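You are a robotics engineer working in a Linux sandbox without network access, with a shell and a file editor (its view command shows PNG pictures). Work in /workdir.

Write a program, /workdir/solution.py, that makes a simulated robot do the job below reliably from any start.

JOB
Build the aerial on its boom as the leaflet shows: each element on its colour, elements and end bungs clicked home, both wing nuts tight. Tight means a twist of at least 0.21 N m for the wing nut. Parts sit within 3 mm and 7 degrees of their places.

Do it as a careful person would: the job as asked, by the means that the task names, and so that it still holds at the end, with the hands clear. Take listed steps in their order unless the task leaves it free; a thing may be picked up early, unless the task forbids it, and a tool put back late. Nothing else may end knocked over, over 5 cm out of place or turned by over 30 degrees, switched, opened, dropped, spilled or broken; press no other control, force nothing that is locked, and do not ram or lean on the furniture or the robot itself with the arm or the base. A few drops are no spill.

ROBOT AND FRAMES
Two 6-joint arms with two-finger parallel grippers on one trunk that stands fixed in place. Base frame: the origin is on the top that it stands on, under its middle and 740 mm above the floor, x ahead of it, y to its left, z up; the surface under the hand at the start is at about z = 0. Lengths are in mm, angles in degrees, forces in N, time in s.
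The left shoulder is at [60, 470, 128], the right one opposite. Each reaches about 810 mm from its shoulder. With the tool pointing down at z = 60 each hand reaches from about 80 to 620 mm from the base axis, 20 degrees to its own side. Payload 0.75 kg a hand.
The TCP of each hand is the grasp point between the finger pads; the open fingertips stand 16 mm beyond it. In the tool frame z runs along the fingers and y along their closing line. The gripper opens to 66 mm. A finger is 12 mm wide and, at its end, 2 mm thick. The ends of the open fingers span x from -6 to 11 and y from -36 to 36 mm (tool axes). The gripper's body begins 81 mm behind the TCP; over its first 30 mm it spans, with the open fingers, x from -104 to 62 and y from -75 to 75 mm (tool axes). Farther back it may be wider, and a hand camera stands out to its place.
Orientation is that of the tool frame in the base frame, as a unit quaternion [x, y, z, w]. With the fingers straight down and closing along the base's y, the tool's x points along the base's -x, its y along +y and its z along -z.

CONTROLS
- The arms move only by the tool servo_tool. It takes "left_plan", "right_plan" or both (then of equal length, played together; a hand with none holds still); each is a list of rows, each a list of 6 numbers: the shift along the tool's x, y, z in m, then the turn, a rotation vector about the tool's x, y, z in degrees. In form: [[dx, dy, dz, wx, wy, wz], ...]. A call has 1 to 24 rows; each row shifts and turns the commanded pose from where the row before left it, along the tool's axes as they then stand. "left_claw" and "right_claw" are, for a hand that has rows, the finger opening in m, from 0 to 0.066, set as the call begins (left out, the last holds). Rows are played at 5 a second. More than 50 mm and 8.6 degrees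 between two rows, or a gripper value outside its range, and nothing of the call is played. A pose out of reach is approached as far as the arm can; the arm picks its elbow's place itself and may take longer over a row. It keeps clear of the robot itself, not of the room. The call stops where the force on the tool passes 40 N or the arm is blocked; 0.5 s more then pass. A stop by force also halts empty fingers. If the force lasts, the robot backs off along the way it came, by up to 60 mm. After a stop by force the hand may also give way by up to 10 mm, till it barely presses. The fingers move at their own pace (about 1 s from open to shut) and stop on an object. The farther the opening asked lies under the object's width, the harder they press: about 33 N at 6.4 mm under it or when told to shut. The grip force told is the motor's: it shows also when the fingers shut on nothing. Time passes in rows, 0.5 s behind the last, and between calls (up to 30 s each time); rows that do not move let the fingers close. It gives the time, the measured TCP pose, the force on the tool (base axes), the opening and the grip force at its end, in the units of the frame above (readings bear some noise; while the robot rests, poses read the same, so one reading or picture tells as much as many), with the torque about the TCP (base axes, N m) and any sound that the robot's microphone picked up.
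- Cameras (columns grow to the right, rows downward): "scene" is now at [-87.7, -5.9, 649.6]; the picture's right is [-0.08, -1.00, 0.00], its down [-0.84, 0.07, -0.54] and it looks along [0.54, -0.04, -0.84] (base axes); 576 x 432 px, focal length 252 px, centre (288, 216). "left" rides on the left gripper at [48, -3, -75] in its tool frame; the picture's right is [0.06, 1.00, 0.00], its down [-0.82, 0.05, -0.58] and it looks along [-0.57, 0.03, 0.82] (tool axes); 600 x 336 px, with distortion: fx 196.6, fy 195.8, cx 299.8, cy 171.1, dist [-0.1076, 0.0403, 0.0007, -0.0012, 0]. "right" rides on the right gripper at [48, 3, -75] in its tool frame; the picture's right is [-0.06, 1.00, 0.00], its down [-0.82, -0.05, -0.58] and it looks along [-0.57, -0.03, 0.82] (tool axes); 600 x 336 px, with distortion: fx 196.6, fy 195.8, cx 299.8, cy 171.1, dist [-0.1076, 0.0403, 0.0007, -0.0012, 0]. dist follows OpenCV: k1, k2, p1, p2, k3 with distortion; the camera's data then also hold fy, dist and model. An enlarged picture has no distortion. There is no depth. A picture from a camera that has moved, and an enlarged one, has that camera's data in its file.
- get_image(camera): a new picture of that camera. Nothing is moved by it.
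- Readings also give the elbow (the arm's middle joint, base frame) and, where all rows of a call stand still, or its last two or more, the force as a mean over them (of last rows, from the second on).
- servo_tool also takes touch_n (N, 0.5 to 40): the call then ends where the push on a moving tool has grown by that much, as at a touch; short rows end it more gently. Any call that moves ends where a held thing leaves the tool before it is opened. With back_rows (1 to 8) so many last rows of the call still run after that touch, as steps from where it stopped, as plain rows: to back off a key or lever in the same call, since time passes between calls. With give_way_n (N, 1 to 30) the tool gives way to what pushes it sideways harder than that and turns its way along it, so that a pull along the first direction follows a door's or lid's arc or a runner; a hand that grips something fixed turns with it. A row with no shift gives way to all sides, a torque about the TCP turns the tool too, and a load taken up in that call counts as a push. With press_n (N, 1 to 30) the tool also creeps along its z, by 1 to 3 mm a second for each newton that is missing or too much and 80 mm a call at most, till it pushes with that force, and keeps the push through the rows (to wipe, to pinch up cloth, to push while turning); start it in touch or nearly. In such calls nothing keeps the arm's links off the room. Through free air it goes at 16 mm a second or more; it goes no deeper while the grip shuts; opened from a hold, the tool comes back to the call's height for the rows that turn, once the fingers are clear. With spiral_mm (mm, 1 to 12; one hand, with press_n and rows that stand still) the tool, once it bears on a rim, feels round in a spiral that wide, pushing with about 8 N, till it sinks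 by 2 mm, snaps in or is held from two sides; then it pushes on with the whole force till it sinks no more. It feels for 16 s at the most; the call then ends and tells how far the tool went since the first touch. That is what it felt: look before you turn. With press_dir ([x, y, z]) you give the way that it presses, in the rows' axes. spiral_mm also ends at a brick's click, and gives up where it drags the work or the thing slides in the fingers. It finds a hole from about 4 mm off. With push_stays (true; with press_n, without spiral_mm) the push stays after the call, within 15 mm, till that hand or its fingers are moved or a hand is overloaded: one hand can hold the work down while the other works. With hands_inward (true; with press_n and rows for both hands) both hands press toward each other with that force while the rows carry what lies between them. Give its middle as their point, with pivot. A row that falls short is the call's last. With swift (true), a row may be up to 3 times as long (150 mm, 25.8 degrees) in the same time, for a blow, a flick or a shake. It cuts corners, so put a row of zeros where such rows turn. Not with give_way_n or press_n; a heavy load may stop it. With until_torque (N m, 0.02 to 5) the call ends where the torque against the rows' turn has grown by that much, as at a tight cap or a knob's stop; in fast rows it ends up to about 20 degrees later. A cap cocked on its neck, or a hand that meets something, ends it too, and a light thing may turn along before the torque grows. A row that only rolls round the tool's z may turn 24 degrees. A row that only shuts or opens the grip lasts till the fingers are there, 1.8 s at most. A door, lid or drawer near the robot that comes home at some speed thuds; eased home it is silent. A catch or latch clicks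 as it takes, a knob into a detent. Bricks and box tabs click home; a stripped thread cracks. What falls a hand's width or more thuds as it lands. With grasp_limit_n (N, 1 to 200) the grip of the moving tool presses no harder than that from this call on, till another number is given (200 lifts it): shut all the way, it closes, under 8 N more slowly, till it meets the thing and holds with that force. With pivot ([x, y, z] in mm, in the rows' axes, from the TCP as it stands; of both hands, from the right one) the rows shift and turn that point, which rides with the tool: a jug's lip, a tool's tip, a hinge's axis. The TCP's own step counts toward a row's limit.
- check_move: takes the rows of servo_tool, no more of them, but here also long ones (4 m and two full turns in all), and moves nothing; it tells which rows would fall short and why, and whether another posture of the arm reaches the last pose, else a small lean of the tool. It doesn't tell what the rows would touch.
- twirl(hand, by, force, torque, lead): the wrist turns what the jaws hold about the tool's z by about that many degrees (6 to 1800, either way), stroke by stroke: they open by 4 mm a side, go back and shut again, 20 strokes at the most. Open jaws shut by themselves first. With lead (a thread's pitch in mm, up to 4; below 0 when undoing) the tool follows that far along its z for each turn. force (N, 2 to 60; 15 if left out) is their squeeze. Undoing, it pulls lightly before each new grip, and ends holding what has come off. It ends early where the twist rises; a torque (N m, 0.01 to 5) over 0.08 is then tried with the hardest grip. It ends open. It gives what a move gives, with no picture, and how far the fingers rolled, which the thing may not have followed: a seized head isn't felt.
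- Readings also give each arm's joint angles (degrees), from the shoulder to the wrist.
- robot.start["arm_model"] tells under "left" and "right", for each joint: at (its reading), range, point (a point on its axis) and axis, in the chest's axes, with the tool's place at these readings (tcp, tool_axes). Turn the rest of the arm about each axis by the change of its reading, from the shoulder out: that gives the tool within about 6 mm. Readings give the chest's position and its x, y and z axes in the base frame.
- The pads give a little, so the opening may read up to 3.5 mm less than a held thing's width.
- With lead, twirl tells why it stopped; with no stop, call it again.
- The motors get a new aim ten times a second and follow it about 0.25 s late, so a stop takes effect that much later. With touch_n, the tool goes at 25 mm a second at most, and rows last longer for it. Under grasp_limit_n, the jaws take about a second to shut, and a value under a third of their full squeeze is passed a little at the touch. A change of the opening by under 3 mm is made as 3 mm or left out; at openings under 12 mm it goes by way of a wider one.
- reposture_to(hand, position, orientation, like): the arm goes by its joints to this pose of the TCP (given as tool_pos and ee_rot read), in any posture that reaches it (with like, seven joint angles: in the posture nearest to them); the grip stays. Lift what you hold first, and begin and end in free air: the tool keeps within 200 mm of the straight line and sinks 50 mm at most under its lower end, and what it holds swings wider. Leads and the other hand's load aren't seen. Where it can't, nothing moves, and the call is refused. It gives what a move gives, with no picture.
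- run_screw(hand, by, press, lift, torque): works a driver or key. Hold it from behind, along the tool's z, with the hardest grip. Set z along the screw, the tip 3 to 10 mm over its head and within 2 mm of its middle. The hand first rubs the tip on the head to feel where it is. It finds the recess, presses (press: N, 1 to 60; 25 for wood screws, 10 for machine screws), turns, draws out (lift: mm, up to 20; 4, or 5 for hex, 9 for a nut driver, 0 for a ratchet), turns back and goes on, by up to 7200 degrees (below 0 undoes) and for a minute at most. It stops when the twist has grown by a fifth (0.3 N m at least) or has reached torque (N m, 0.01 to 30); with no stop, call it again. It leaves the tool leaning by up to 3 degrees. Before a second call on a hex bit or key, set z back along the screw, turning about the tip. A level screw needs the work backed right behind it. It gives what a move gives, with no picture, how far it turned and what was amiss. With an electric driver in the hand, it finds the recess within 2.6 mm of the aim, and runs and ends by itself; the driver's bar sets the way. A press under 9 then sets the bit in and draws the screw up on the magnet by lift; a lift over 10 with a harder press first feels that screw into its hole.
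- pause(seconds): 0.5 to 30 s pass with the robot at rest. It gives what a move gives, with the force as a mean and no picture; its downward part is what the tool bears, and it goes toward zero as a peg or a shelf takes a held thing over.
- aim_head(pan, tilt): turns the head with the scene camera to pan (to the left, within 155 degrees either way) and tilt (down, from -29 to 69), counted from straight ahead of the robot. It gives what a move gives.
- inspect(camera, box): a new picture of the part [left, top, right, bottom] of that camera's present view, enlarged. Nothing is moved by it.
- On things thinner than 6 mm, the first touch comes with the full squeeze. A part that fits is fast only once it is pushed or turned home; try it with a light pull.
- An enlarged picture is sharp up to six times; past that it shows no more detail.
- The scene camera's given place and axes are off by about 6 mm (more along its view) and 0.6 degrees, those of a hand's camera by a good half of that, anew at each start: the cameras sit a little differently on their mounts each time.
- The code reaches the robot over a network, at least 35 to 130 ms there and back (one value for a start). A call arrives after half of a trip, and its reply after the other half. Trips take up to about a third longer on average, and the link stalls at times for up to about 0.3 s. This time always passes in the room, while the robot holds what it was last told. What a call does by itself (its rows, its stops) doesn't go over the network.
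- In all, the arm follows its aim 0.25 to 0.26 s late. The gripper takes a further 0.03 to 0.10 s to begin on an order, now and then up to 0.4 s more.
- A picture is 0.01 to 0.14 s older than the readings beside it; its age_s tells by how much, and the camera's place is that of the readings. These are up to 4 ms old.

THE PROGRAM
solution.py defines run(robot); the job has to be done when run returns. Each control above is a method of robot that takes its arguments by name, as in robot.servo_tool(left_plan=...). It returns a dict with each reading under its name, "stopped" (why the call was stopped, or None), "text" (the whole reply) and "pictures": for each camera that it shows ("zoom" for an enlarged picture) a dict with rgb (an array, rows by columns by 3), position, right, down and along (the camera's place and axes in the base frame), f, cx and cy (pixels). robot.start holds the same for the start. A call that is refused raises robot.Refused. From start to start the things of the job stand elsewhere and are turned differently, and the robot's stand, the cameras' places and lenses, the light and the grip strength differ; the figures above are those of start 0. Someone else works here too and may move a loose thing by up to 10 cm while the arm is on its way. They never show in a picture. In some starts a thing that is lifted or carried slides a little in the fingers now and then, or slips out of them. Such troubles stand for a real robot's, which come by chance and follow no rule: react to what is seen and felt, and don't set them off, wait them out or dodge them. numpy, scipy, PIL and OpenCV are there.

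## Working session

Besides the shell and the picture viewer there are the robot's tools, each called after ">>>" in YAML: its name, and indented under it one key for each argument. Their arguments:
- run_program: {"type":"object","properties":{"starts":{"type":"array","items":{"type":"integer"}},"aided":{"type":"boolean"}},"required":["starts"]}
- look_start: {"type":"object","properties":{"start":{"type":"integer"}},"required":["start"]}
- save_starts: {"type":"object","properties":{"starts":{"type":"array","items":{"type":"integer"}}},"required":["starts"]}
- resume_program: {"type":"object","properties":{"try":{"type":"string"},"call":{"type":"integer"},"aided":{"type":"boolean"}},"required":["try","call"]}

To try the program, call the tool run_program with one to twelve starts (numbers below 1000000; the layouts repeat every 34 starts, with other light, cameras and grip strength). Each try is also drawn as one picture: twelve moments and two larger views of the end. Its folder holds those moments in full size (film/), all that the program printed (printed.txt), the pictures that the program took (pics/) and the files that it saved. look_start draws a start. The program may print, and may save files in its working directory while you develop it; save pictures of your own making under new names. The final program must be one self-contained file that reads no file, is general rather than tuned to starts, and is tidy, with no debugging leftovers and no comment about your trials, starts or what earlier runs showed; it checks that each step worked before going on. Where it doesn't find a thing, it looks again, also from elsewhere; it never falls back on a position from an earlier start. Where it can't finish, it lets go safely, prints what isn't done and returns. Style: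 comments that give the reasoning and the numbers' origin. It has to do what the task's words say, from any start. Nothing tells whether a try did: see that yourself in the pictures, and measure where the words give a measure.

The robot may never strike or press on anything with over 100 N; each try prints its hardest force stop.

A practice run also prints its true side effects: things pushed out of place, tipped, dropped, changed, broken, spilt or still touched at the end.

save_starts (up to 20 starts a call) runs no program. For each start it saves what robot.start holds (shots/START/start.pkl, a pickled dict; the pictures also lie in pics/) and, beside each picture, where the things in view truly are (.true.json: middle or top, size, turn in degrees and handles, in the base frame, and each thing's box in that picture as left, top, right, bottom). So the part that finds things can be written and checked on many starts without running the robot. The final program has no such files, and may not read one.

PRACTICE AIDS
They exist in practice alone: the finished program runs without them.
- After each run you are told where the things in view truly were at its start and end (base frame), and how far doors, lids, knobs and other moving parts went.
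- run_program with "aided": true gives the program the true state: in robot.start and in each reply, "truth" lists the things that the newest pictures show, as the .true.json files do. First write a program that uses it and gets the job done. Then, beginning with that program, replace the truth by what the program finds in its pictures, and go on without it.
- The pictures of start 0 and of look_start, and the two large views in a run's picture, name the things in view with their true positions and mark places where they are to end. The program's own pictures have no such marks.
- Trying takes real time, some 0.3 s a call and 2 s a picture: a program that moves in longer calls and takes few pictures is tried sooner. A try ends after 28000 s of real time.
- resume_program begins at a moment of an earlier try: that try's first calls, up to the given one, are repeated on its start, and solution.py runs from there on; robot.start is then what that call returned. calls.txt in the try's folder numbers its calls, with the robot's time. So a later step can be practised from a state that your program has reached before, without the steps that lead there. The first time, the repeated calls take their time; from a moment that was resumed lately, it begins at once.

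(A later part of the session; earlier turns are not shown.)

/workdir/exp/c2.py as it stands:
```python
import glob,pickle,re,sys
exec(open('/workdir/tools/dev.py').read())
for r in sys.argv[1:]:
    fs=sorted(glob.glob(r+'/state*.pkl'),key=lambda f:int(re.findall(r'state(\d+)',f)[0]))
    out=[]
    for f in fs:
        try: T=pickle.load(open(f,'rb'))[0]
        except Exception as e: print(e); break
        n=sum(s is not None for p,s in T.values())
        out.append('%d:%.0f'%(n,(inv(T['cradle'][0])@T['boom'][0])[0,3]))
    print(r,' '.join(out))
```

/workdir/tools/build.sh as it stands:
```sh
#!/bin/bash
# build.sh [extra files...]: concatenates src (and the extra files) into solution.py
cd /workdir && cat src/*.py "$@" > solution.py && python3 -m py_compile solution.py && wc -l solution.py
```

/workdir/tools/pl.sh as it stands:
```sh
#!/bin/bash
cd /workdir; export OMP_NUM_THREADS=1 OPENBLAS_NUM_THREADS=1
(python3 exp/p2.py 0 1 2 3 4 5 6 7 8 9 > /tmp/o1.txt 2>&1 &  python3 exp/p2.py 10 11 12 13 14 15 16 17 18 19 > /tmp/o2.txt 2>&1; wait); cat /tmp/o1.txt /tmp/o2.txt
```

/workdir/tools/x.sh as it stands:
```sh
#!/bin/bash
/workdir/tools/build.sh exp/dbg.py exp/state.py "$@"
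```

```bash
cd /workdir; time tools/pl.sh 2>&1 | cut -c1-220 | tail -60
```

```text
0 29 moves 25s 1bu:r10>(302,-140) 1bu:r0* 2bu:l12>(170,40) 2bu:l10>(180,33) 2bu:l0* red:r10>(500,-500) red:r0* yel:r0* gre:r12>(506,-189) gre:r10>(440,-410) gre:r0* blu:r12>(212,-200) blu:r10>(200,-200) blu:r0* whi:r22>(
1 26 moves 19s 1bu:l10>(127,100) 1bu:r5* 2bu:l10>(270,123) 2bu:l5* gre:r12~>(272,-140) blo:r10>(260,160) cov:l0>(170,100) red:r0* yel:r10~>(500,-260) yel:r0* gre:r10>(260,-140) gre:r0* blu:r11>(110,-230) blu:r0* whi:l12>
2 25 moves 21s 1bu:r10>(133,50) 1bu:r0* 2bu:r10>(150,-73) 2bu:l5* blo:l10>(440,100) 1nu:r35>(140,-40) 2nu:r17>(110,90) red:r10>(470,-500) red:r0* yel:r10>(230,-200) yel:r0* gre:r10>(440,-320) gre:r0* blu:r0* whi:r17>(224
3 25 moves 22s 1bu:r11>(260,-127) 1bu:r5* 2bu:l10>(260,142) 2bu:l0* blo:r0>(230,-80) 1nu:r43f>(165,62) red:r10>(320,-470) red:r0* yel:r10>(260,-290) yel:r0* gre:r24f~>(506,-279) gre:r11>(500,-290) gre:r0* blu:r10>(500,-3
4 27 moves 21s 1bu:l10>(300,33) 1bu:r5* 2bu:l10>(260,142) 2bu:l0* gre:r24f~>(194,-30) red:r10>(500,-380) red:r0* yel:r12>(459,-194) yel:r10>(500,-170) yel:r0* gre:l10>(200,-20) gre:r0* blu:r10>(320,-470) blu:r0* whi:r11>
5 28 moves 27s 1bu:l10>(163,89) 1bu:r0* 2bu:r10>(163,20) 2bu:l0* blo:r0>(170,10) 2nu:r12>(207,95) red:r12>(302,-320) red:r10>(290,-320) red:r0* yel:r10>(140,-170) yel:r0* gre:r12>(270,-164) gre:r11>(260,-170) gre:r0* blu
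6 28 moves 20s 1bu:r10>(260,-122) 1bu:r0* ref:l0>(418,206) 2bu:l10>(159,-86) 2bu:l0* cov:r0>(200,-110) red:r11>(260,-440) red:r0* yel:r10>(500,-410) yel:r0* gre:r10>(500,-320) gre:r0* blu:r12>(480,-494) blu:r11>(470,-500
7 27 moves 31s 1bu:r10>(240,46) 1bu:r0* 2bu:l10>(133,-30) 2bu:l0* blo:r0>(140,40) red:r11>(380,-350) red:r0* yel:r12>(434,-159) yel:r10>(410,-350) yel:r0* gre:r12>(242,-260) gre:r10>(230,-260) gre:r0* blu:r11>(230,-350) 
8 28 moves 30s 1bu:l10>(103,-60) 1bu:r0* 2bu:l12>(170,40) 2bu:l10>(170,112) 2bu:l0* gre:r32f~>(210,-104) blo:r0>(410,-20) red:r10>(320,-500) red:r0* yel:r17>(99,-254) yel:r11>(110,-260) yel:r0* gre:r10>(170,-200) gre:r0*
9 27 moves 22s 1bu:l10>(159,93) 1bu:r5* 2bu:r10>(223,80) 2bu:l0* red:r11>(200,-320) red:r0* yel:r0* gre:r14f>(392,-350) gre:r11>(380,-350) gre:r0* blu:r17>(506,-369) blu:r10>(500,-380) blu:r0* whi:r12>(266,-489) whi:r11>
10 27 moves 24s 1bu:r10>(260,-127) 1bu:r5* 2bu:r10>(236,-60) 2bu:l5* blo:r0>(200,-80) cov:r0>(230,-230) 1nu:r25f>(170,60) red:r10>(410,-380) red:r0* yel:r11>(260,-500) yel:r0* gre:r10>(470,-350) gre:r0* blu:r10>(470,-500
11 28 moves 23s 1bu:l10>(210,63) 1bu:r5* 2bu:r10>(240,3) 2bu:l0* gre:r17>(272,-20) 1nu:r12>(170,-250) red:r12>(350,-512) red:r10>(380,-500) red:r0* yel:r10>(500,-380) yel:r0* gre:l10>(230,10) gre:r0* blu:r11>(320,-500) b
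12 25 moves 16s 1bu:l10>(103,110) 1bu:r0* 2bu:l10>(210,153) 2bu:l0* gre:l32f~>(134,29) red:r10>(260,-290) red:r0* yel:r10>(410,-320) yel:r0* gre:l11>(140,40) gre:r0* blu:r41f~>(212,-140) blu:r10>(200,-140) blu:r0* whi:r1
13 26 moves 20s 1bu:r10>(163,-9) 1bu:r0* 2bu:r11>(240,-73) 2bu:l5* cov:r0>(440,-290) 1nu:r17>(140,0) red:r12>(242,-230) red:r10>(230,-230) red:r0* yel:r11>(350,-440) yel:r0* gre:r10>(500,-410) gre:r0* blu:r22>(122,-260) 
14 25 moves 15s 1bu:r10>(260,-97) 1bu:r5* 2bu:r10>(270,-26) 2bu:l0* gre:r32f~>(272,-20) red:r12>(510,-494) red:r11>(500,-500) red:r0* yel:r11>(320,-470) yel:r0* gre:l10>(260,-20) gre:r0* whi:r10>(470,-500) whi:r0* dip:l0
15 29 moves 26s 1bu:r10>(122,-140) 1bu:r0* 2bu:l11>(180,93) 2bu:l0* cov:l0>(110,100) red:r12>(122,-200) red:r10>(110,-200) red:r0* yel:r12>(170,-158) yel:r10>(140,-170) yel:r0* gre:r17>(374,-309) gre:r10>(380,-320) gre:r
16 24 moves 14s 1bu:l10>(260,57) 1bu:r0* 2bu:r10>(193,20) 2bu:l0* red:r10>(440,-500) red:r0* yel:r0* gre:r17>(506,-279) gre:r10>(500,-290) gre:r0* blu:r11>(260,-470) blu:r0* whi:r11>(440,-380) whi:r0* dip:l0* blo:l0* cov
17 25 moves 22s 1bu:r10>(260,-127) 1bu:r5* 2bu:l10>(240,-26) 2bu:l0* whi:r0>(470,-350) 2nu:r12>(230,-149) red:r10>(290,-470) red:r0* yel:r10>(440,-470) yel:r0* gre:r17>(464,-219) gre:r10>(290,-260) gre:r0* blu:r11>(350,-
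18 25 moves 22s 1bu:l10>(240,63) 1bu:r5* 2bu:l10>(270,-26) 2bu:l0* 2nu:r12>(140,-220) red:r10>(350,-500) red:r0* yel:r10~>(260,-140) yel:r0* gre:r12>(390,-404) gre:r11>(380,-410) gre:r0* blu:r11>(470,-440) blu:r0* whi:r1
19 27 moves 21s 1bu:r11>(260,-67) 1bu:r5* 2bu:l10>(270,3) 2bu:l0* 2nu:r17>(195,-102) red:r10>(230,-320) red:r0* yel:r12>(470,-398) yel:r10>(470,-410) yel:r0* gre:r10>(350,-470) gre:r0* blu:r11>(500,-500) blu:r0* whi:r11>
real	4m19.818s
user	8m0.831s
sys	0m0.841s
```

```bash
cd /workdir; cat /tmp/o1.txt /tmp/o2.txt | grep -i -E "fail|trouble|error|no hand" | cut -c1-100; cat /tmp/o1.txt /tmp/o2.txt | rev | cut -c1-110 | rev; tools/x.sh
```

```text
2519 solution.py
bash: rev: command not found
bash: rev: command not found
```

>>> run_program:
  starts: [43,42,53,48,37,44,41,38]
  aided: true

```text
start 43: the program ran to its end; ended at 1313 s after 746 calls; force stops 0; side effects: none; picture: runs/043_start43/film.png
truly, at the start (base frame, mm): 
truly, at the end (base frame, mm): loop dipole middle [424.0, 139.0, 9.0], turned -72.0 degrees; brass matching block middle [218.0, -53.0, 9.0], turned 146.0 degrees; orange rain cover middle [273.0, -197.0, 11.0], turned 178.0 degrees; three-rod reflector middle [377.0, 426.0, 42.0], turned 64.0 degrees; red element middle [378.0, -6.0, 48.0], turned -90.0 degrees; yellow element middle [378.0, -53.0, 48.0], turned 90.0 degrees; green element middle [378.0, -100.0, 48.0], turned -90.0 degrees; blue element middle [378.0, -147.0, 48.0], turned -90.0 degrees; white element middle [257.0, -504.0, 9.0], turned -120.0 degrees; wing nut middle [449.0, -284.0, 7.0], turned 126.0 degrees; wing nut middle [363.0, -505.0, 7.0], turned -5.0 degrees; black end bung middle [378.0, 236.0, 37.0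], turned 110.0 degrees; black end bung middle [378.0, -249.0, 37.0], turned 0.0 degrees
] 21.2
[v132]  spot white element 0.78 [ 1.61 -0.98  3.49  0.14 -0.18 -0.1 ]
STATE 622 wall 1150 cpu 162 sim 1128
[v133]  slide 0.75 [ 0.11  0.27 -0.08 -0.03 -0.01  0.02] -3.5
MOVE 630 white element right 11 move [ 262. -501.   12.] [ 260. -500.]
[v134]  spot white element 0.78 [ 0.01 -0.12 -0.01 -0.21  0.23 -0.07]
[v135]  spot white element 0.83 [ 0.09  0.61 -0.85 -0.83  0.51  0.08]
Trying again: right hand out of reach, approached as far as the arm can
STATE 642 wall 1173 cpu 166 sim 1156
[v136]  slide 0.75 [ 0.11  0.28 -0.08 -0.03 -0.01  0.03] -3.5
MOVE 651 white element right 11 move [ 262. -500.   12.] [ 260. -500.]
[v137]  spot white element 0.81 [ 0.11 -0.6   0.67  0.23 -0.19 -0.1 ]
Trying again: right hand out of reach, approached as far as the arm can
STATE 660 wall 1198 cpu 170 sim 1184
[v138]  slide 0.75 [ 0.11  0.28 -0.08 -0.03 -0.01  0.03] -3.5
MOVE 669 white element right 10 move [ 262. -501.   12.] [ 260. -500.]
[v139]  spot white element 0.65 [-0.89 -0.62 -1.61  0.17 -0.18 -0.1 ]
[v140]  spot white element 0.72 [ 0.04  0.5  -0.36  0.37  0.2   0.67]
Trying again: right hand out of reach, approached as far as the arm can
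STATE 680 wall 1221 cpu 174 sim 1213
[v141]  slide 0.75 [ 0.1   0.28 -0.08 -0.03 -0.01  0.02] -3.5
MOVE 689 white element right 10 move [ 261. -501.   10.] [ 260. -500.]
[v142]  spot white element 0.65 [-0.08 -0.42  0.04 -0.06 -0.23 -0.43]
Trying again: right hand out of reach, approached as far as the arm can
STATE 698 wall 1241 cpu 178 sim 1238
[v143]  slide 0.75 [ 0.1   0.28 -0.09 -0.03 -0.01  0.02] -3.5
MOVE 707 white element right 22 move [ 261. -502.   10.] [ 266. -490.]
[v144]  spot white element 0.71 [ 1.36  1.83  2.04  0.33 -0.05  0.1 ]
[v145]  spot white element 0.71 [ 0.01 -0.36 -0.52  0.6   0.21 -0.38]
  closed 21.2 22 [ 0.06 -0.2  -0.55 -0.09 -0.07  0.2 ]
[v146]  grip white element 0.62 [ 0.77  0.07 -0.7  -0.08  0.39  0.38] 21.2
[v147]  grip white element 0.63 [ 0.01  0.02 -0.07  0.16  0.24  0.01] 21.2
[v148]  spot white element 0.72 [ 0.11 -0.74  3.44  0.39 -0.12  0.15]
STATE 727 wall 1278 cpu 184 sim 1280
[v149]  slide 0.75 [ 0.11  0.28 -0.08 -0.03 -0.01  0.02] -3.5
MOVE 735 white element right 11 move [ 260. -501.   12.] [ 260. -500.]
[v150]  spot white element 0.78 [-0.83 -1.26 -0.05 -0.37  0.17 -0.15]
Trying again: right hand out of reach, approached as far as the arm can
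Stopped: debug limit
STATE 746 wall 1301 cpu 187 sim 1313
Not done: white element, dipole, block, cover, reflector, first nut, second nut

start 42: the program ran to its end; ended at 3403 s after 1812 calls; force stops 0; side effects: none; picture: runs/043_start42/film.png
truly, at the start (base frame, mm): 
truly, at the end (base frame, mm): loop dipole middle [279.0, 63.0, 45.0], turned -90.0 degrees; brass matching block middle [279.0, 63.0, 57.0], turned 90.0 degrees; orange rain cover middle [278.0, 62.0, 60.0], turned 0.0 degrees; three-rod reflector middle [279.0, 161.0, 78.0], turned -90.0 degrees; red element middle [278.0, -5.0, 48.0], turned -90.0 degrees; yellow element middle [278.0, -52.0, 48.0], turned -90.0 degrees; green element middle [278.0, -99.0, 48.0], turned -90.0 degrees; blue element middle [278.0, -146.0, 48.0], turned -90.0 degrees; white element middle [278.0, -193.0, 48.0], turned -90.0 degrees; wing nut middle [278.0, 63.0, 80.0], turned 3.0 degrees; wing nut middle [278.0, 178.0, 57.0], turned -153.0 degrees; black end bung middle [278.0, 238.0, 37.0], turned -27.0 degrees; black end bung middle [278.0, -247.0, 37.0], turned 180.0 degrees

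[v367]  boom 0.94 [ 0.6   0.78 -0.8 ] [-0.05  0.25  0.05]
  fork left 12 0
[v368]  nut 0.77 [-184.09   -0.2    54.03] yaw 89
  stroke -132 160.0 False [ 0.17 -0.27  1.63 -0.14 -0.34 -0.12]
[v369]  nut 0.65 [-183.13    0.74   54.13] yaw -161
  stroke -61 160.0 False [-0.58 -0.27  2.08 -0.31 -0.01  0.26]
[v370]  nut 0.61 [-182.99    1.15   54.64] yaw -161
  stroke -62 160.0 False [-0.95  0.93  1.16 -0.03  0.19  0.27]
[v371]  nut 0.66 [-183.01    1.66   54.16] yaw -159
  stroke -63 160.0 False [-0.51 -0.33  1.11 -0.26  0.21  0.46]
[v372]  nut 0.59 [-183.34    1.04   54.18] yaw -161
  stroke -61 159.0 False [ 0.67  1.38 -0.21  0.36 -0.24 -0.09]
[v373]  nut 0.69 [-182.12    2.19   53.66] yaw -154
  stroke -68 159.0 False [ 0.37  0.02  0.9  -0.01  0.25  0.4 ]
[v374]  nut 0.45 [-184.18    5.33   52.63] yaw 12
  stroke -55 160.0 False [-1.01  0.64 -0.94  0.16  0.03  0.55]
[v375]  nut 0.49 [-185.51    6.11   54.73] yaw 11
  stroke -53 159.0 False [-0.3  -2.36  2.94 -0.55 -0.06  0.96]
[v376]  nut 0.66 [-190.19    1.49   53.45] yaw 67
  stroke -109 159.0 False [-0.04  0.88  0.28 -0.    0.36  1.49]
[v377]  nut 0.40 [-183.28    5.29   52.41] yaw -161
  stroke -61 159.0 False [-2.24  1.27 -1.63  0.57  0.82  1.62]
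[v378]  nut 0.43 [-184.64    6.03   53.54] yaw 15
  stroke -57 160.0 False [-1.38  0.73 -0.34  0.28  0.55  1.9 ]
[v379]  nut 0.47 [-183.99    6.27   53.99] yaw 13
  stroke -56 92.0 True [-3.86 -3.01  0.22 -0.22  1.03  2.06]
   twist 98.0 0.36 6.5 [-7.54  3.5   8.04] [-3.53 -1.19  0.22 -0.1   1.12  1.87]
   twist 106.0 0.04 0.0 [-4.19  2.17  2.45] [ 3.94  1.45  1.87 -0.01 -0.46  1.83]
Trying again: stopped in row 1 (left hand): the held thing left the tool; the commanded pose is now the measured one
STATE 1771 wall 3290 cpu 414 sim 3336
  fork left 12 0
[v380]  nut 0.68 [-182.26   -1.26   49.86] yaw 69
  stroke -108 -60.0 True [-0.21  1.1  -0.4  -0.15 -0.07 -0.69]
   twist -57.0 0.26 12.6 [-3.66  3.68  0.27] [-2.29  0.8  -0.39  0.05  0.14 -0.68]
   twist -52.0 0.36 12.8 [-5.82  5.27  1.39] [-2.24  0.37 -0.32  0.08 -0.02 -0.89]
   twist -46.0 0.39 12.9 [-6.93  3.43  0.04] [-1.2  -0.17 -0.43 -0.05  0.54 -0.35]
   twist -41.0 0.48 12.9 [-6.51  2.7   0.83] [-0.62 -0.64 -0.53 -0.07  0.03 -0.68]
   twist -36.0 0.47 12.9 [-5.48  1.31  1.22] [-0.22 -0.87 -0.46 -0.14 -0.28 -0.83]
   twist -31.0 0.5 13.1 [-4.11 -1.33 -0.18] [ 0.38 -0.96 -0.33 -0.34 -0.09 -0.48]
[v381]  nut 0.67 [-180.72   -0.59   50.29] yaw -153
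STATE 1812 wall 3370 cpu 415 sim 3403
The aerial is built.

start 53: the program ran to its end; ended at 1999 s after 1117 calls; force stops 6, the hardest at 46 N; side effects: none; picture: runs/043_start53/film.png
truly, at the start (base frame, mm): loop dipole middle [464.0, 400.0, 9.0], turned 64.0 degrees; brass matching block middle [253.0, -204.0, 9.0], turned 33.0 degrees; orange rain cover middle [307.0, 139.0, 11.0], turned -49.0 degrees; three-rod reflector middle [291.0, 240.0, 42.0], turned 87.0 degrees; red element middle [376.0, -643.0, 9.0], turned 6.0 degrees; yellow element middle [382.0, -389.0, 9.0], turned 64.0 degrees; green element middle [332.0, -478.0, 9.0], turned -98.0 degrees; blue element middle [531.0, -588.0, 9.0], turned -165.0 degrees; white element middle [205.0, -473.0, 9.0], turned 15.0 degrees; wing nut middle [437.0, -275.0, 7.0], turned -111.0 degrees; wing nut middle [120.0, -277.0, 7.0], turned -94.0 degrees; black end bung middle [315.0, 29.0, 12.0], turned -74.0 degrees; black end bung middle [259.0, -69.0, 12.0], turned -64.0 degrees; aerial boom middle [378.0, -110.0, 56.0], turned -90.0 degrees; leaflet middle [623.0, -141.0, 133.0], turned -100.0 degrees
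truly, at the end (base frame, mm): loop dipole middle [464.0, 400.0, 9.0], turned 64.0 degrees; brass matching block middle [253.0, -204.0, 9.0], turned 33.0 degrees; orange rain cover middle [307.0, 139.0, 11.0], turned -49.0 degrees; three-rod reflector middle [291.0, 240.0, 42.0], turned 87.0 degrees; red element middle [379.0, -123.0, 48.0], turned 90.0 degrees; yellow element middle [379.0, -170.0, 48.0], turned -90.0 degrees; green element middle [379.0, -217.0, 48.0], turned -90.0 degrees; blue element middle [379.0, -264.0, 48.0], turned 90.0 degrees; white element middle [295.0, -419.0, 12.0], turned 0.0 degrees; wing nut middle [233.0, -301.0, 7.0], turned 60.0 degrees; wing nut middle [120.0, -277.0, 7.0], turned -94.0 degrees; black end bung middle [379.0, 119.0, 37.0], turned 180.0 degrees; black end bung middle [379.0, -365.0, 37.0], turned 0.0 degrees
white element 0.54 [ 0.29 -0.02  0.06 -0.03  0.86 -0.07] 16.8
  aerial 0.7 [ 0.33 -0.1  -0.48] [ 0.01 -0.13  0.01]
[v212]  boom 0.79 [ 0.31 -0.11 -0.39] [ 0.03 -0.15 -0.01]
  push 4 [ 4.66  1.64  7.64  0.78 -1.61  0.29] [-2.14 -1.31 29.75] False
Trying again: the white element does not go home
[v213]  grip white element 0.51 [ 2.66 -0.03 -1.39  0.49  9.11 -0.03] 17.0
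[v214]  grip white element 0.72 [ 0.54  0.14  2.9  -0.67 -0.06  0.02] 16.8
[v215]  spot white element 0.76 [-0.64  0.47  1.53 -0.65  0.08  0.15]
STATE 1041 wall 1851 cpu 240 sim 1861
[v216]  slide 0.73 [ 0.53 -0.27  0.2   0.02 -0.01 -0.  ] 13.2
MOVE 1049 white element right 0 mount [ 289. -409.   14.] mount
[v217]  spot white element 0.73 [-0.08 -0.29  0.61 -0.24  0.03 -0.14]
[v218]  spot white element 0.72 [ 0.23 -0.25 -0.34  0.04 -0.11  0.2 ]
  closed 17.0 18 [ 0.49  0.12 -0.34  0.16 -0.12 -0.29]
[v219]  grip white element 0.67 [-0.14 -0.11 -0.25  0.18 -0.21 -0.11] 17.0
[v220]  grip white element 0.56 [0.19 0.01 0.07 0.17 0.91 0.08] 17.0
  aerial 0.71 [-0.11  0.05  0.02] [-0.09 -0.23  0.  ]
[v221]  boom 0.7 [-0.19  0.07 -0.01] [-0.07 -0.21 -0.07]
  push 4 [ 1.57  1.63  7.84  0.47 -1.14  0.26] [-7.68 -3.93 37.04] False
[v222]  grip white element 0.6 [ 2.19 -0.15  0.57  0.36  5.03 -0.17] 16.8
  aerial 0.74 [ 0.18 -0.23  0.28] [-0.1  -0.24  0.01]
[v223]  boom 0.79 [ 0.08 -0.23  0.25] [-0.07 -0.25 -0.03]
  push 4 [ 4.48  0.91  6.9   0.82 -1.71  0.07] [-0.95 -2.34 26.5 ] False
  push 10 [ 4.6   0.91  6.71  0.7  -1.72  0.18] [-0.57 -0.78 29.69] False
  push 15 [ 4.55  1.03  6.08  0.94 -1.71  0.09] [ 0.65 -1.09 31.78] False
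[v224]  grip white element 0.62 [ 3.42 -0.11 -2.28  0.53 15.73  0.55] 17.0
[v225]  grip white element 0.63 [-0.7  -0.08  0.82  0.26 -3.24 -0.26] 17.0
  aerial 0.74 [-0.27 -0.19 -0.32] [-0.08 -0.62 -0.06]
[v226]  boom 0.79 [-0.29 -0.13 -0.53] [-0.05 -0.79 -0.09]
  push 4 [ 1.38  0.44  5.18  0.27 -0.7   0.16] [-9.57 -5.21 28.66] False
  push 10 [ 1.55  0.55  4.76  0.39 -0.69  0.19] [-5.31 -3.26 29.82] False
  push 15 [ 1.55  0.66  4.56  0.37 -0.69  0.3 ] [-2.59 -1.79 30.64] False
Trying again: the white element does not go home
Stopped: debug limit
[v227]  grip white element 0.53 [ 1.01 -0.11 -2.11  0.61  4.01  0.17] 17.2
[v228]  grip white element 0.73 [-0.07 -0.08 -0.59  0.33 -3.1  -0.4 ] 17.2
[v229]  spot white element 0.77 [ 1.36  0.77  1.61 -0.52  0.05  0.3 ]
STATE 1117 wall 2001 cpu 257 sim 1999
Not done: white element, dipole, block, cover, reflector, first nut, second nut

start 48: the program ran to its end; ended at 1925 s after 1029 calls; force stops 1, the hardest at 41 N; side effects: none; picture: runs/043_start48/film.png
truly, at the start (base frame, mm): 
truly, at the end (base frame, mm): loop dipole middle [379.0, -52.0, 45.0], turned -90.0 degrees; brass matching block middle [391.0, -368.0, 9.0], turned -2.0 degrees; orange rain cover middle [185.0, -203.0, 11.0], turned 13.0 degrees; three-rod reflector middle [267.0, 418.0, 42.0], turned -80.0 degrees; red element middle [379.0, -120.0, 48.0], turned -90.0 degrees; yellow element middle [379.0, -167.0, 48.0], turned 90.0 degrees; green element middle [379.0, -214.0, 48.0], turned 90.0 degrees; blue element middle [379.0, -261.0, 48.0], turned 90.0 degrees; white element middle [379.0, -308.0, 48.0], turned 90.0 degrees; wing nut middle [227.0, -560.0, 7.0], turned -175.0 degrees; wing nut middle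 [284.0, -302.0, 7.0], turned 84.0 degrees; black end bung middle [379.0, 122.0, 37.0], turned -180.0 degrees; black end bung middle [379.0, -363.0, 37.0], turned 17.0 degrees; electric cross screwdriver middle [368.0, 769.0, 159.0], turned 0.0 degrees; way bar (green end pushed in: it drives in; red: o middle [368.0, 764.0, 108.0], slid to 5.0 (shut -5.0, open 5.0); tool block middle [368.0, 770.0, 35.0], turned 0.0 degrees
truly, parts that move: way bar (green end pushed in: it drives in; red: o slides from -5 (shut) to 5 (open) mm: 5 at the start, 5 to 5 on the way, 5 at the end
mount
[v220]  spot dipole 0.53 [0.43 1.17 1.02 0.45 1.63 0.71]
[v221]  spot dipole 0.59 [-0.02  0.14  0.69  0.03  0.11 -0.05]
  closed 43.3 44 [-0.58  0.61  0.78  0.13  0.18 -0.12]
[v222]  grip dipole 0.64 [ 1.43 -0.03 -0.91 -0.1   0.62  0.07] 43.3
[v223]  grip dipole 0.62 [-0.01  0.01  0.02  0.1  -0.06 -0.27] 43.3
  aerial 0.87 [ 1.32  1.02 -0.62] [-0.02  0.44  0.15]
[v224]  boom 0.89 [ 1.33  1.09 -0.75] [-0.03  0.54  0.17]
[v225]  stud 0.64 [0.07 0.02 0.  ]
  peck [0. 0.] [ 1.36  0.78 39.4   0.31 -0.42  0.02] past entry -1.4 [-0.6  0.7 -0.7]
   push [ 0.7  -0.56 29.42  0.46 -0.27 -0.04] [2.56 3.27 0.92]
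[v226]  grip dipole 0.63 [ 0.05  0.   -0.05 -0.03  0.03  0.03] 43.3
  down [-0.4  -0.91 18.52  0.37 -0.19 -0.01] [2.  1.8 0.7]
  down [ 0.32  0.09 -0.17 -0.29  0.28  0.03] [1.4 1.4 0.6]
  push [ 0.52  0.29 -0.46 -0.12  0.11  0.1 ] [2.43 3.53 8.82]
  aerial 0.63 [ 0.11  1.43 -0.4 ] [-0.09  0.37  0.25]
[v227]  boom 0.84 [ 0.14  1.2  -0.54] [-0.1   0.47  0.16]
[v228]  seat dipole 0.61 [ 0.26 -0.24 -0.08 -0.33  0.41 -0.04]
STATE 947 wall 1893 cpu 401 sim 1799
[v229]  slide 0.7 [ 0.4  -0.27 -0.04  0.02 -0.01  0.  ] 10.4
[v230]  on stud dipole 0.59 [ 0.82 -0.82 -0.49 -0.17  0.42  0.13]
[v231]  spot block 0.93 [-1.24  0.61 -0.51  0.07  0.01 -0.26]
Trying again: no hand can get at the block
STATE 964 wall 1917 cpu 408 sim 1827
[v232]  slide 0.7 [ 0.39 -0.25 -0.03  0.02 -0.01  0.  ] 10.4
[v233]  on stud dipole 0.59 [ 0.8  -0.82 -0.5  -0.14  0.44  0.13]
[v234]  spot block 0.93 [ 0.06 -0.03  0.04  0.19 -0.11  0.02]
Trying again: no hand can get at the block
STATE 980 wall 1939 cpu 415 sim 1850
[v235]  slide 0.7 [ 0.39 -0.26 -0.04  0.02 -0.01  0.  ] 10.4
[v236]  on stud dipole 0.59 [ 0.78 -0.86 -0.45 -0.14  0.4   0.14]
[v237]  spot block 0.93 [-0.05 -0.03 -0.06  0.1   0.04  0.  ]
Trying again: no hand can get at the block
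STATE 996 wall 1965 cpu 424 sim 1874
[v238]  slide 0.69 [ 0.39 -0.26 -0.04  0.02 -0.01  0.  ] 10.4
[v239]  on stud dipole 0.59 [ 0.8  -0.84 -0.47 -0.15  0.41  0.13]
[v240]  spot block 0.94 [-0.17  0.07  0.26  0.01  0.03 -0.03]
Trying again: no hand can get at the block
STATE 1012 wall 1988 cpu 433 sim 1898
[v241]  slide 0.69 [ 0.38 -0.25 -0.02  0.02 -0.01 -0.  ] 10.4
[v242]  on stud dipole 0.59 [ 0.81 -0.83 -0.47 -0.16  0.42  0.14]
[v243]  spot block 0.93 [-0.09 -0.03 -0.07  0.07  0.06 -0.03]
Trying again: no hand can get at the block
Stopped: debug limit
STATE 1029 wall 2013 cpu 441 sim 1925
Not done: block, cover, reflector, first nut, second nut

start 37: the program ran to its end; ended at 2986 s after 1614 calls; force stops 0; side effects: none; picture: runs/043_start37/film.png
truly, at the start (base frame, mm): 
truly, at the end (base frame, mm): loop dipole middle [380.0, 3.0, 46.0], turned -90.0 degrees; brass matching block middle [382.0, 3.0, 58.0], turned -179.0 degrees; orange rain cover middle [383.0, 2.0, 60.0], turned 1.0 degrees; three-rod reflector middle [386.0, 102.0, 78.0], turned -90.0 degrees; red element middle [380.0, -64.0, 49.0], turned -90.0 degrees; yellow element middle [380.0, -111.0, 49.0], turned -90.0 degrees; green element middle [380.0, -158.0, 49.0], turned -90.0 degrees; blue element middle [380.0, -205.0, 49.0], turned 90.0 degrees; white element middle [380.0, -252.0, 49.0], turned 90.0 degrees; wing nut middle [386.0, 4.0, 80.0], turned -18.0 degrees; wing nut middle [382.0, 119.0, 57.0], turned -115.0 degrees; black end bung middle [379.0, 178.0, 39.0], turned 180.0 degrees; black end bung middle [378.0, -307.0, 39.0], turned 0.0 degrees; tool block middle [368.0, 820.0, 35.0], turned 0.0 degrees
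ip second nut 0.72 [-0.09 -0.05  0.09  0.18 -0.06  0.05] 12.3
  aerial 0.62 [-5.15  0.45 -1.56] [ 0.05 -0.01 -0.13]
[v300]  boom 0.14 [-5.17  0.51 -1.55] [ 0.05 -0.02 -0.14]
[v301]  stud 0.62 [ 0.68  0.05 -0.01]
[v302]  seat reflector 0.91 [-0.28 -0.06 -2.5  -0.54  0.79 -0.12]
  peck [0. 0.] [ 0.87 -0.99  6.4  -0.28 -0.19  0.03] past entry 0.1 [-0.3  0.3 10. ]
  peck [0.  1.2] [-0.19 -0.43  0.4  -0.12 -0.03  0.02] past entry 6.1 [-0.4  0.5 -0.2]
[v303]  grip second nut 0.73 [ 0.17  0.05 -0.23 -0.51 -0.83 -0.1 ] 12.3
  push [-0.09 -0.43  0.2  -0.2  -0.11  0.02] [ 0.78 -1.27  9.06]
  aerial 0.75 [-0.26  0.12 -0.08] [ 0.06  0.38 -0.05]
[v304]  boom 0.95 [-0.26  0.08 -0.11] [ 0.05  0.38 -0.05]
  fork left 12 0
[v305]  nut 0.83 [-184.33   -0.59   53.91] yaw 91
  stroke -132 160.0 False [-0.87 -0.4   2.27 -0.21 -0.16 -0.02]
[v306]  nut 0.74 [-182.62    1.47   54.02] yaw -159
  stroke -62 160.0 False [-0.39  0.36 -1.56  0.19  0.12  0.11]
[v307]  nut 0.76 [-182.65    1.96   54.07] yaw -157
  stroke -64 159.0 False [-1.27 -0.01  0.39 -0.03  0.12  0.12]
[v308]  nut 0.78 [-183.64    1.03   53.96] yaw -160
  stroke -61 160.0 False [-1.24 -0.55  0.71  0.07  0.11 -0.06]
[v309]  nut 0.74 [-182.99    1.42   53.44] yaw -159
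  stroke -62 159.0 False [-1.65  0.29  0.14  0.19  0.07 -0.07]
[v310]  nut 0.76 [-183.34    1.39   52.81] yaw -159
  stroke -62 159.0 False [-0.43 -0.32  0.45 -0.06 -0.    0.14]
[v311]  nut 0.77 [-183.38    0.51   52.75] yaw -161
  stroke -60 160.0 False [ 0.35  0.24  1.02  0.01 -0.21  0.06]
[v312]  nut 0.75 [-183.35    0.77   52.1 ] yaw -160
  stroke -61 159.0 False [-0.33  0.61  1.06  0.08  0.13  0.18]
[v313]  nut 0.75 [-183.57    0.97   51.44] yaw -160
  stroke -61 160.0 False [-0.74  0.11  0.13  0.21  0.28  0.15]
[v314]  nut 0.73 [-182.88    1.39   51.46] yaw 20
  stroke -61 160.0 False [ 0.24  0.15  1.19 -0.06  0.15  0.35]
[v315]  nut 0.65 [-183.32    2.92   51.79] yaw 19
  stroke -60 160.0 False [-2.21 -0.15 -0.54  0.1   0.27  0.23]
[v316]  nut 0.44 [-183.67    5.64   51.18] yaw 18
  stroke -59 91.0 True [-4.56 -2.94 -1.44 -0.14  0.63  0.4 ]
   twist 96.0 0.33 12.5 [-7.01  1.92  2.74] [-5.27 -1.33 -2.15 -0.1   1.08  0.39]
   twist 102.0 0.37 12.6 [-11.7    3.17   1.13] [-4.89 -1.31 -2.29  0.33  0.6  -0.1 ]
   twist 108.0 0.47 12.6 [-17.57   5.92  -1.76] [-4.15 -1.39 -1.95  0.42  0.51 -0.16]
[v317]  nut 0.35 [-182.76    5.01   51.51] yaw 66
[v318]  nut 0.46 [-182.23    4.27   51.61] yaw 72
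STATE 1614 wall 2946 cpu 299 sim 2986
The aerial is built.

start 44: the program ran to its end; ended at 891 s after 508 calls; force stops 0; side effects: none; picture: runs/043_start44/film.png
truly, at the start (base frame, mm): 
truly, at the end (base frame, mm): loop dipole middle [466.0, 284.0, 9.0], turned -99.0 degrees; brass matching block middle [444.0, -101.0, 9.0], turned -58.0 degrees; orange rain cover middle [441.0, -189.0, 11.0], turned 179.0 degrees; three-rod reflector middle [312.0, 420.0, 42.0], turned -92.0 degrees; red element middle [492.0, -437.0, 9.0], turned 93.0 degrees; yellow element middle [300.0, -553.0, 9.0], turned 66.0 degrees; green element middle [518.0, -280.0, 9.0], turned 179.0 degrees; blue element middle [492.0, -504.0, 9.0], turned -106.0 degrees; white element middle [263.0, -404.0, 9.0], turned -110.0 degrees; wing nut middle [441.0, -25.0, 7.0], turned -78.0 degrees; wing nut middle [465.0, -243.0, 7.0], turned -135.0 degrees; black end bung middle [292.0, 221.0, 9.0], turned -179.0 degrees; black end bung middle [377.0, -299.0, 37.0], turned 0.0 degrees
3]
Trying again: the boom can't be made out
[v96]  grip second bung 0.94 [-0.02  0.01  0.02 -0.    0.04  0.  ] 15.9
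[v97]  grip second bung 0.94 [-0.04 -0.    0.02  0.01  0.25 -0.  ] 15.9
[v98]  spot second bung 0.92 [-0.07  0.54 -0.46  0.6  -0.21  1.95]
STATE 419 wall 790 cpu 93 sim 747
[v99]  slide 0.7 [-0.16 -9.4  -0.27 -0.   -0.    0.01] -36.0
MOVE 429 second bung left 0 mount [290. 221.   8.] mount
[v100]  spot second bung 0.9 [ 0.08  0.08 -0.21  0.22  0.1   0.06]
[v101]  spot second bung 0.91 [-0.29  0.26  0.3  -0.18 -0.08 -0.02]
  closed 15.9 17 [0.31 0.35 0.26 0.12 0.03 0.16]
[v102]  grip second bung 0.93 [-0.45  0.05  0.67  0.04  0.04 -0.  ] 15.9
[v103]  grip second bung 0.9 [-0.01  0.   -0.05  0.03  0.06 -0.01] 15.9
  aerial 0.72 [-1.28 -0.42  0.94] [-0.19 -0.03  0.12]
[v104]  boom 0.72 [-1.29 -0.43  1.1 ] [-0.23 -0.04  0.15]
  aerial 0.59 [-8.   -0.29  0.24] [-0.03 -0.01 -0.04]
[v105]  boom 0.57 [-8.   -0.3   0.28] [-0.05 -0.01 -0.05]
  aerial 0.16 [ 0.04 -0.22  0.04] [-0.01 -0.01 -0.05]
Trying again: the boom can't be made out
[v106]  grip second bung 0.92 [-0.01  0.04  0.06 -0.01 -0.07  0.03] 15.9
[v107]  grip second bung 0.93 [-0.03 -0.02 -0.01  0.01  0.28  0.  ] 15.9
[v108]  spot second bung 0.91 [-0.32 -0.78 -0.49  0.59 -0.16  1.17]
STATE 464 wall 849 cpu 98 sim 816
[v109]  slide 0.71 [-0.21 -9.42 -0.31 -0.   -0.    0.01] -35.9
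MOVE 474 second bung left 0 mount [290. 219.   8.] mount
[v110]  spot second bung 0.91 [-0.09  0.17 -0.07  0.2  -0.13  0.04]
[v111]  spot second bung 0.91 [ 0.43 -0.16  0.28 -0.13  0.12 -0.05]
  closed 15.9 17 [-0.06 -0.25  0.77 -0.04 -0.32 -0.31]
[v112]  grip second bung 0.92 [ 0.67  0.02  1.33  0.07  0.27 -0.16] 15.9
[v113]  grip second bung 0.89 [-0.03 -0.01  0.09  0.04 -0.11 -0.1 ] 15.9
  aerial 0.72 [-1.33 -0.61  0.96] [-0.16 -0.05  0.11]
[v114]  boom 0.72 [-1.33 -0.62  1.12] [-0.17 -0.07  0.14]
  aerial 0.58 [-8.   -0.44  0.2 ] [-0.03 -0.01 -0.08]
[v115]  boom 0.58 [-8.   -0.44  0.25] [-0.04 -0.01 -0.1 ]
  aerial 0.15 [ 0.79 -0.16  0.09] [-0.01 -0.    0.01]
Trying again: the boom can't be made out
Stopped: debug limit
[v116]  grip second bung 0.92 [-0.04 -0.    0.03 -0.01  0.14  0.01] 15.9
[v117]  grip second bung 0.93 [-0.01 -0.01 -0.01 -0.01  0.2  -0.01] 15.9
[v118]  spot second bung 0.91 [ 0.32 -0.04 -0.63  0.56 -0.23  0.87]
STATE 508 wall 907 cpu 103 sim 891
Not done: second bung, red element, yellow element, green element, blue element, white element, dipole, block, cover, reflector, first nut, second nut

start 41: the program ran to its end; ended at 1003 s after 549 calls; force stops 0; side effects: none; picture: runs/043_start41/film.png
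truly, at the start (base frame, mm): 
truly, at the end (base frame, mm): loop dipole middle [390.0, 191.0, 9.0], turned 126.0 degrees; brass matching block middle [257.0, -52.0, 9.0], turned 58.0 degrees; orange rain cover middle [129.0, -119.0, 11.0], turned 85.0 degrees; three-rod reflector middle [92.0, 245.0, 42.0], turned -14.0 degrees; red element middle [367.0, -323.0, 9.0], turned 2.0 degrees; yellow element middle [451.0, -89.0, 9.0], turned -145.0 degrees; green element middle [269.0, -234.0, 9.0], turned -1.0 degrees; blue element middle [206.0, -365.0, 9.0], turned 106.0 degrees; white element middle [481.0, -228.0, 9.0], turned 97.0 degrees; wing nut middle [91.0, -224.0, 7.0], turned 107.0 degrees; wing nut middle [186.0, -432.0, 7.0], turned -66.0 degrees; black end bung middle [328.0, -207.0, 37.0], turned -120.0 degrees; black end bung middle [312.0, 399.0, 9.0], turned -180.0 degrees
07]  spot second bung 0.94 [-0.04 -0.18  0.06  0.21 -0.06 -0.02]
[v108]  spot second bung 0.93 [ 0.29  0.12  0.03 -0.14  0.06 -0.05]
  closed 15.8 17 [ 0.15  0.   -0.2  -0.12 -0.14 -0.12]
[v109]  grip second bung 0.94 [-0.2   0.07  0.03  0.05  0.33 -0.08] 15.8
[v110]  grip second bung 0.87 [-0.    0.   -0.04  0.02  0.24  0.  ] 15.8
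  aerial 0.75 [-0.38 -0.38  1.13] [-0.19 -0.01  0.14]
[v111]  boom 0.75 [-0.38 -0.38  1.26] [-0.26 -0.01  0.17]
  aerial 0.48 [-3.12 -0.28  0.19] [-0.01 -0.01  0.02]
[v112]  boom 0.48 [-3.13 -0.28  0.21] [-0.02 -0.01  0.02]
  aerial 0.3 [ 0.61 -0.41  0.17] [-0.02  0.02  0.06]
[v113]  boom 0.3 [ 0.6  -0.44  0.2 ] [-0.03  0.03  0.07]
  in [-0.35  5.42  2.69 -0.02 -0.07 -0.01]
  push 4 [-0.58 -4.76  4.17 -1.25 -0.82  0.2 ] [-0.4   0.3   0.12 -0.08  0.08  0.  ] [-2.34  1.82 -0.17] [ 2.45 -0.96  0.  ] False
  push 10 [ -2.79 -12.53   5.51  -2.14  -0.74   0.02] [-0.25  3.72  0.72  0.82  0.15 -0.08] [-2.74  2.   -0.5 ] [ 3.58 -4.8  -1.67] False
  push 15 [ -2.41 -12.33   5.82  -2.14  -0.58   0.19] [-0.15  4.02  1.12  0.82  0.15 -0.07] [-3.55 11.76  0.09] [  1.97 -14.45  -3.4 ] False
  push 20 [ -1.94 -12.26   6.1   -2.23  -0.66   0.43] [-0.03  4.31  1.41  0.89  0.07 -0.24] [-2.17 16.94  1.12] [  2.6  -18.57  -3.25] False
  push 24 [ -1.59 -12.2    6.16  -2.39  -0.64   0.34] [ 0.16  4.54  1.64  0.98  0.32 -0.31] [-2.12 22.34  1.22] [  2.69 -24.97  -3.06] False
  push 27 [ -1.48 -12.24   6.22  -2.64  -0.54   0.5 ] [ 0.27  4.63  1.82  1.06  0.23 -0.4 ] [-2.18 26.06  1.11] [  3.99 -26.41  -2.09] False
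  push 30 [ -1.24 -12.47   6.39  -2.81  -0.36   0.58] [ 0.07  4.84  1.93  1.14  0.31 -0.56] [-4.08 30.65  0.64] [  4.99 -28.38  -3.29] False
[v114]  grip second bung 0.93 [ 0.12 -0.02 -0.08 -0.06  0.04  0.11] 15.8
  aerial 0.75 [ 4.12 -0.53  1.16] [-0.17 -0.01 -0.03]
[v115]  boom 0.74 [ 4.11 -0.51  1.34] [-0.22 -0.01 -0.01]
  aerial 0.41 [-4.07 -0.46  0.41] [-0.02 -0.02 -0.07]
[v116]  boom 0.39 [-4.09 -0.43  0.47] [-0.04 -0.02 -0.11]
  aerial 0.25 [-0.76 -0.3   0.09] [-0.02 -0.01 -0.03]
Trying again: the boom can't be made out
Stopped: debug limit
[v117]  grip second bung 0.94 [ 0.19  0.03  1.82  0.    0.24 -0.04] 15.8
[v118]  grip second bung 0.94 [-0.19 -0.01  0.31  0.01  0.29 -0.03] 15.8
[v119]  spot second bung 0.93 [-1.49  0.78  0.48  0.52 -0.05  0.17]
STATE 549 wall 1009 cpu 106 sim 1003
Not done: second bung, red element, yellow element, green element, blue element, white element, dipole, block, cover, reflector, first nut, second nut

start 38: the program ran to its end; ended at 2968 s after 1641 calls; force stops 0; side effects: none; picture: runs/043_start38/film.png
truly, at the start (base frame, mm): 
truly, at the end (base frame, mm): loop dipole middle [377.0, 60.0, 45.0], turned 90.0 degrees; orange rain cover middle [378.0, 60.0, 60.0], turned -90.0 degrees; three-rod reflector middle [377.0, 159.0, 78.0], turned -90.0 degrees; red element middle [377.0, -7.0, 48.0], turned -90.0 degrees; yellow element middle [377.0, -54.0, 48.0], turned -90.0 degrees; green element middle [377.0, -101.0, 48.0], turned 90.0 degrees; blue element middle [377.0, -148.0, 48.0], turned -90.0 degrees; white element middle [377.0, -195.0, 48.0], turned 90.0 degrees; wing nut middle [377.0, 61.0, 80.0], turned -14.0 degrees; wing nut middle [377.0, 176.0, 57.0], turned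 -107.0 degrees; black end bung middle [377.0, -249.0, 37.0], turned 0.0 degrees; black end bung middle [377.0, 235.0, 37.0], turned 180.0 degrees
 -1.01] [ 0.02 -0.01 -0.39]
[v279]  boom 0.67 [-0.46  0.82 -0.97] [ 0.02 -0.   -0.36]
[v280]  stud 0.56 [ 0.06 -0.06  0.  ]
[v281]  seat reflector 0.82 [-0.33 -0.24 -1.36 -0.27  0.06 -0.26]
  peck [0. 0.] [ 1.06 -0.99  6.66 -0.31 -0.24  0.05] past entry -0.2 [-3.2  4.6  6.9]
   push [-0.2  -1.34 -1.72 -0.47  0.07 -0.17] [-2.91  1.88  9.26]
[v282]  grip second nut 0.61 [ -0.73  -0.22  -2.11   0.7   -0.95 -14.2 ] 12.0
  push [-0.41 -1.63 -1.64 -0.22 -0.01 -0.33] [-0.14 -1.17  0.18]
  aerial 0.63 [ 1.02  0.61 -0.5 ] [-0.18 -0.06 -0.08]
[v283]  boom 0.91 [ 1.02  0.52 -0.46] [-0.18 -0.06 -0.07]
  fork left 12 0
[v284]  nut 0.62 [-184.4    -0.12   54.17] yaw 104
  stroke -136 160.0 False [-0.56  1.12  0.08  0.09  0.16  0.09]
[v285]  nut 0.65 [-183.33    1.49   54.45] yaw -151
  stroke -60 160.0 False [ 2.   -3.29  5.6  -1.04 -0.61  0.42]
[v286]  nut 0.43 [-183.14    6.09   56.26] yaw 8
  stroke -40 160.0 False [-2.41 -4.01  2.73 -0.63  0.14  0.27]
[v287]  nut 0.65 [-190.55    1.85   55.19] yaw 73
  stroke -104 159.0 False [0.2  0.86 0.62 0.19 0.07 0.91]
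[v288]  nut 0.61 [-183.01    1.04   54.81] yaw -151
  stroke -60 160.0 False [ 1.29  3.06 -1.23  0.76 -0.    0.69]
[v289]  nut 0.69 [-182.81    1.87   54.17] yaw -146
  stroke -65 159.0 False [-2.27 -0.52 -0.73  0.12  0.49  0.8 ]
[v290]  nut 0.67 [-182.7     1.44   53.94] yaw -151
  stroke -61 160.0 False [0.15 0.82 1.7  0.07 0.25 0.92]
[v291]  nut 0.49 [-183.93    5.71   53.93] yaw -147
  stroke -64 160.0 False [-2.76 -2.16  2.45 -0.7   0.76  1.6 ]
[v292]  nut 0.47 [-182.29    5.69   55.04] yaw -155
  stroke -56 160.0 False [-1.41  0.67  0.59  0.19  0.25  0.96]
[v293]  nut 0.47 [-184.04    6.28   54.95] yaw -152
  stroke -60 160.0 False [-0.58 -0.48  1.29 -0.03  0.4   1.25]
[v294]  nut 0.44 [-183.63    6.42   55.04] yaw -157
  stroke -54 160.0 False [-5.79 -4.91  1.15 -0.2   0.8   0.74]
[v295]  nut 0.60 [-182.95    1.18   51.67] yaw -100
  stroke -111 159.0 False [-0.11  0.22  1.06  0.1   0.31  1.02]
[v296]  nut 0.36 [-181.83    4.77   49.62] yaw 29
[v297]  nut 0.43 [-182.72    4.96   50.77] yaw 34
  stroke -66 91.0 True [-4.83 -5.28  2.32 -0.49  0.72  0.93]
   twist 97.0 0.35 6.4 [-9.4   6.07  8.63] [-4.44 -1.44  1.96 -0.11  0.97  0.84]
   twist 103.0 0.42 6.6 [-14.51   8.99  15.45] [-2.63 -2.25  2.95 -0.07  0.25  0.55]
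   twist 110.0 0.44 6.5 [-17.04   7.66  18.59] [-2.34 -2.26  3.3  -0.27  0.31  0.77]
[v298]  nut 0.49 [-180.58    2.6    52.02] yaw 77
STATE 1641 wall 3057 cpu 363 sim 2968
The aerial is built.
```

```bash
cd /workdir; python3 exp/c2.py runs/043_start*; for s in 44 41; do echo == $s; sed -n '/^calib right/,$p' runs/043_start$s/printed.txt | grep -v -E "grip |spot |closed|search" | cut -c1-170 | head -60; done
```

```text
runs/043_start37 0:0 0:0 1:-3 1:-3 1:-3 1:-3 1:-9 2:4 2:4 2:4 2:4 3:5 3:5 4:5 4:5 4:5 5:4 5:4 6:4 6:4 7:3 8:4 9:4 9:4 10:6 11:1 11:1 12:3 12:3 12:3 12:3 12:3 13:3
runs/043_start38 0:0 0:0 1:-6 1:-6 2:-2 2:-2 2:-2 3:-1 3:-1 3:-1 4:-1 4:-1 5:-2 5:-2 6:-1 6:-1 7:-2 8:-0 8:-0 9:-1 9:-1 10:-1 11:2 11:2 11:2 12:4 12:-1 12:-1 13:-6
runs/043_start41 0:0 0:0 0:6 1:-2 1:-2 1:-2 1:-21 1:-24 1:-23 1:-23
runs/043_start42 0:0 0:0 1:-1 1:-1 1:-1 2:-1 2:-1 2:-1 2:-1 3:-0 3:-0 3:-0 3:-0 4:-1 4:-1 5:-1 5:-1 6:-0 6:-0 6:-0 7:-0 8:1 9:1 10:1 11:-2 11:-2 11:-2 11:-2 11:-2 11:-2 11:-2 11:-2 11:-2 11:-2 11:-2 11:-2 11:-2 11:-2 12:3 12:3 13:-9 13:-6
runs/043_start43 0:0 0:0 1:-2 1:-2 2:-1 2:-1 2:-1 3:-3 4:-3 4:-3 4:-3 5:-3 5:-3 5:-3 6:-4 6:-4 6:-4 6:-4 6:-4 6:-4 6:-4 6:-4
runs/043_start44 0:0 0:0 1:-3 1:-3 1:-31 1:-30 1:-36 1:-36 1:-36
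runs/043_start48 0:0 0:0 1:-1 1:-1 1:-1 2:10 2:10 2:10 2:10 3:11 3:11 4:9 4:9 4:10 5:10 5:10 5:10 6:10 6:10 7:9 7:9 8:10 8:10 8:10 8:10 8:10 8:10
runs/043_start53 0:0 0:0 1:-5 1:-5 1:-4 2:14 2:14 2:14 3:15 3:15 3:15 4:14 4:14 4:14 5:13 5:13 5:13 5:13 6:13 6:13 6:13 6:13 6:13 6:13 6:13
== 44
== 41
```

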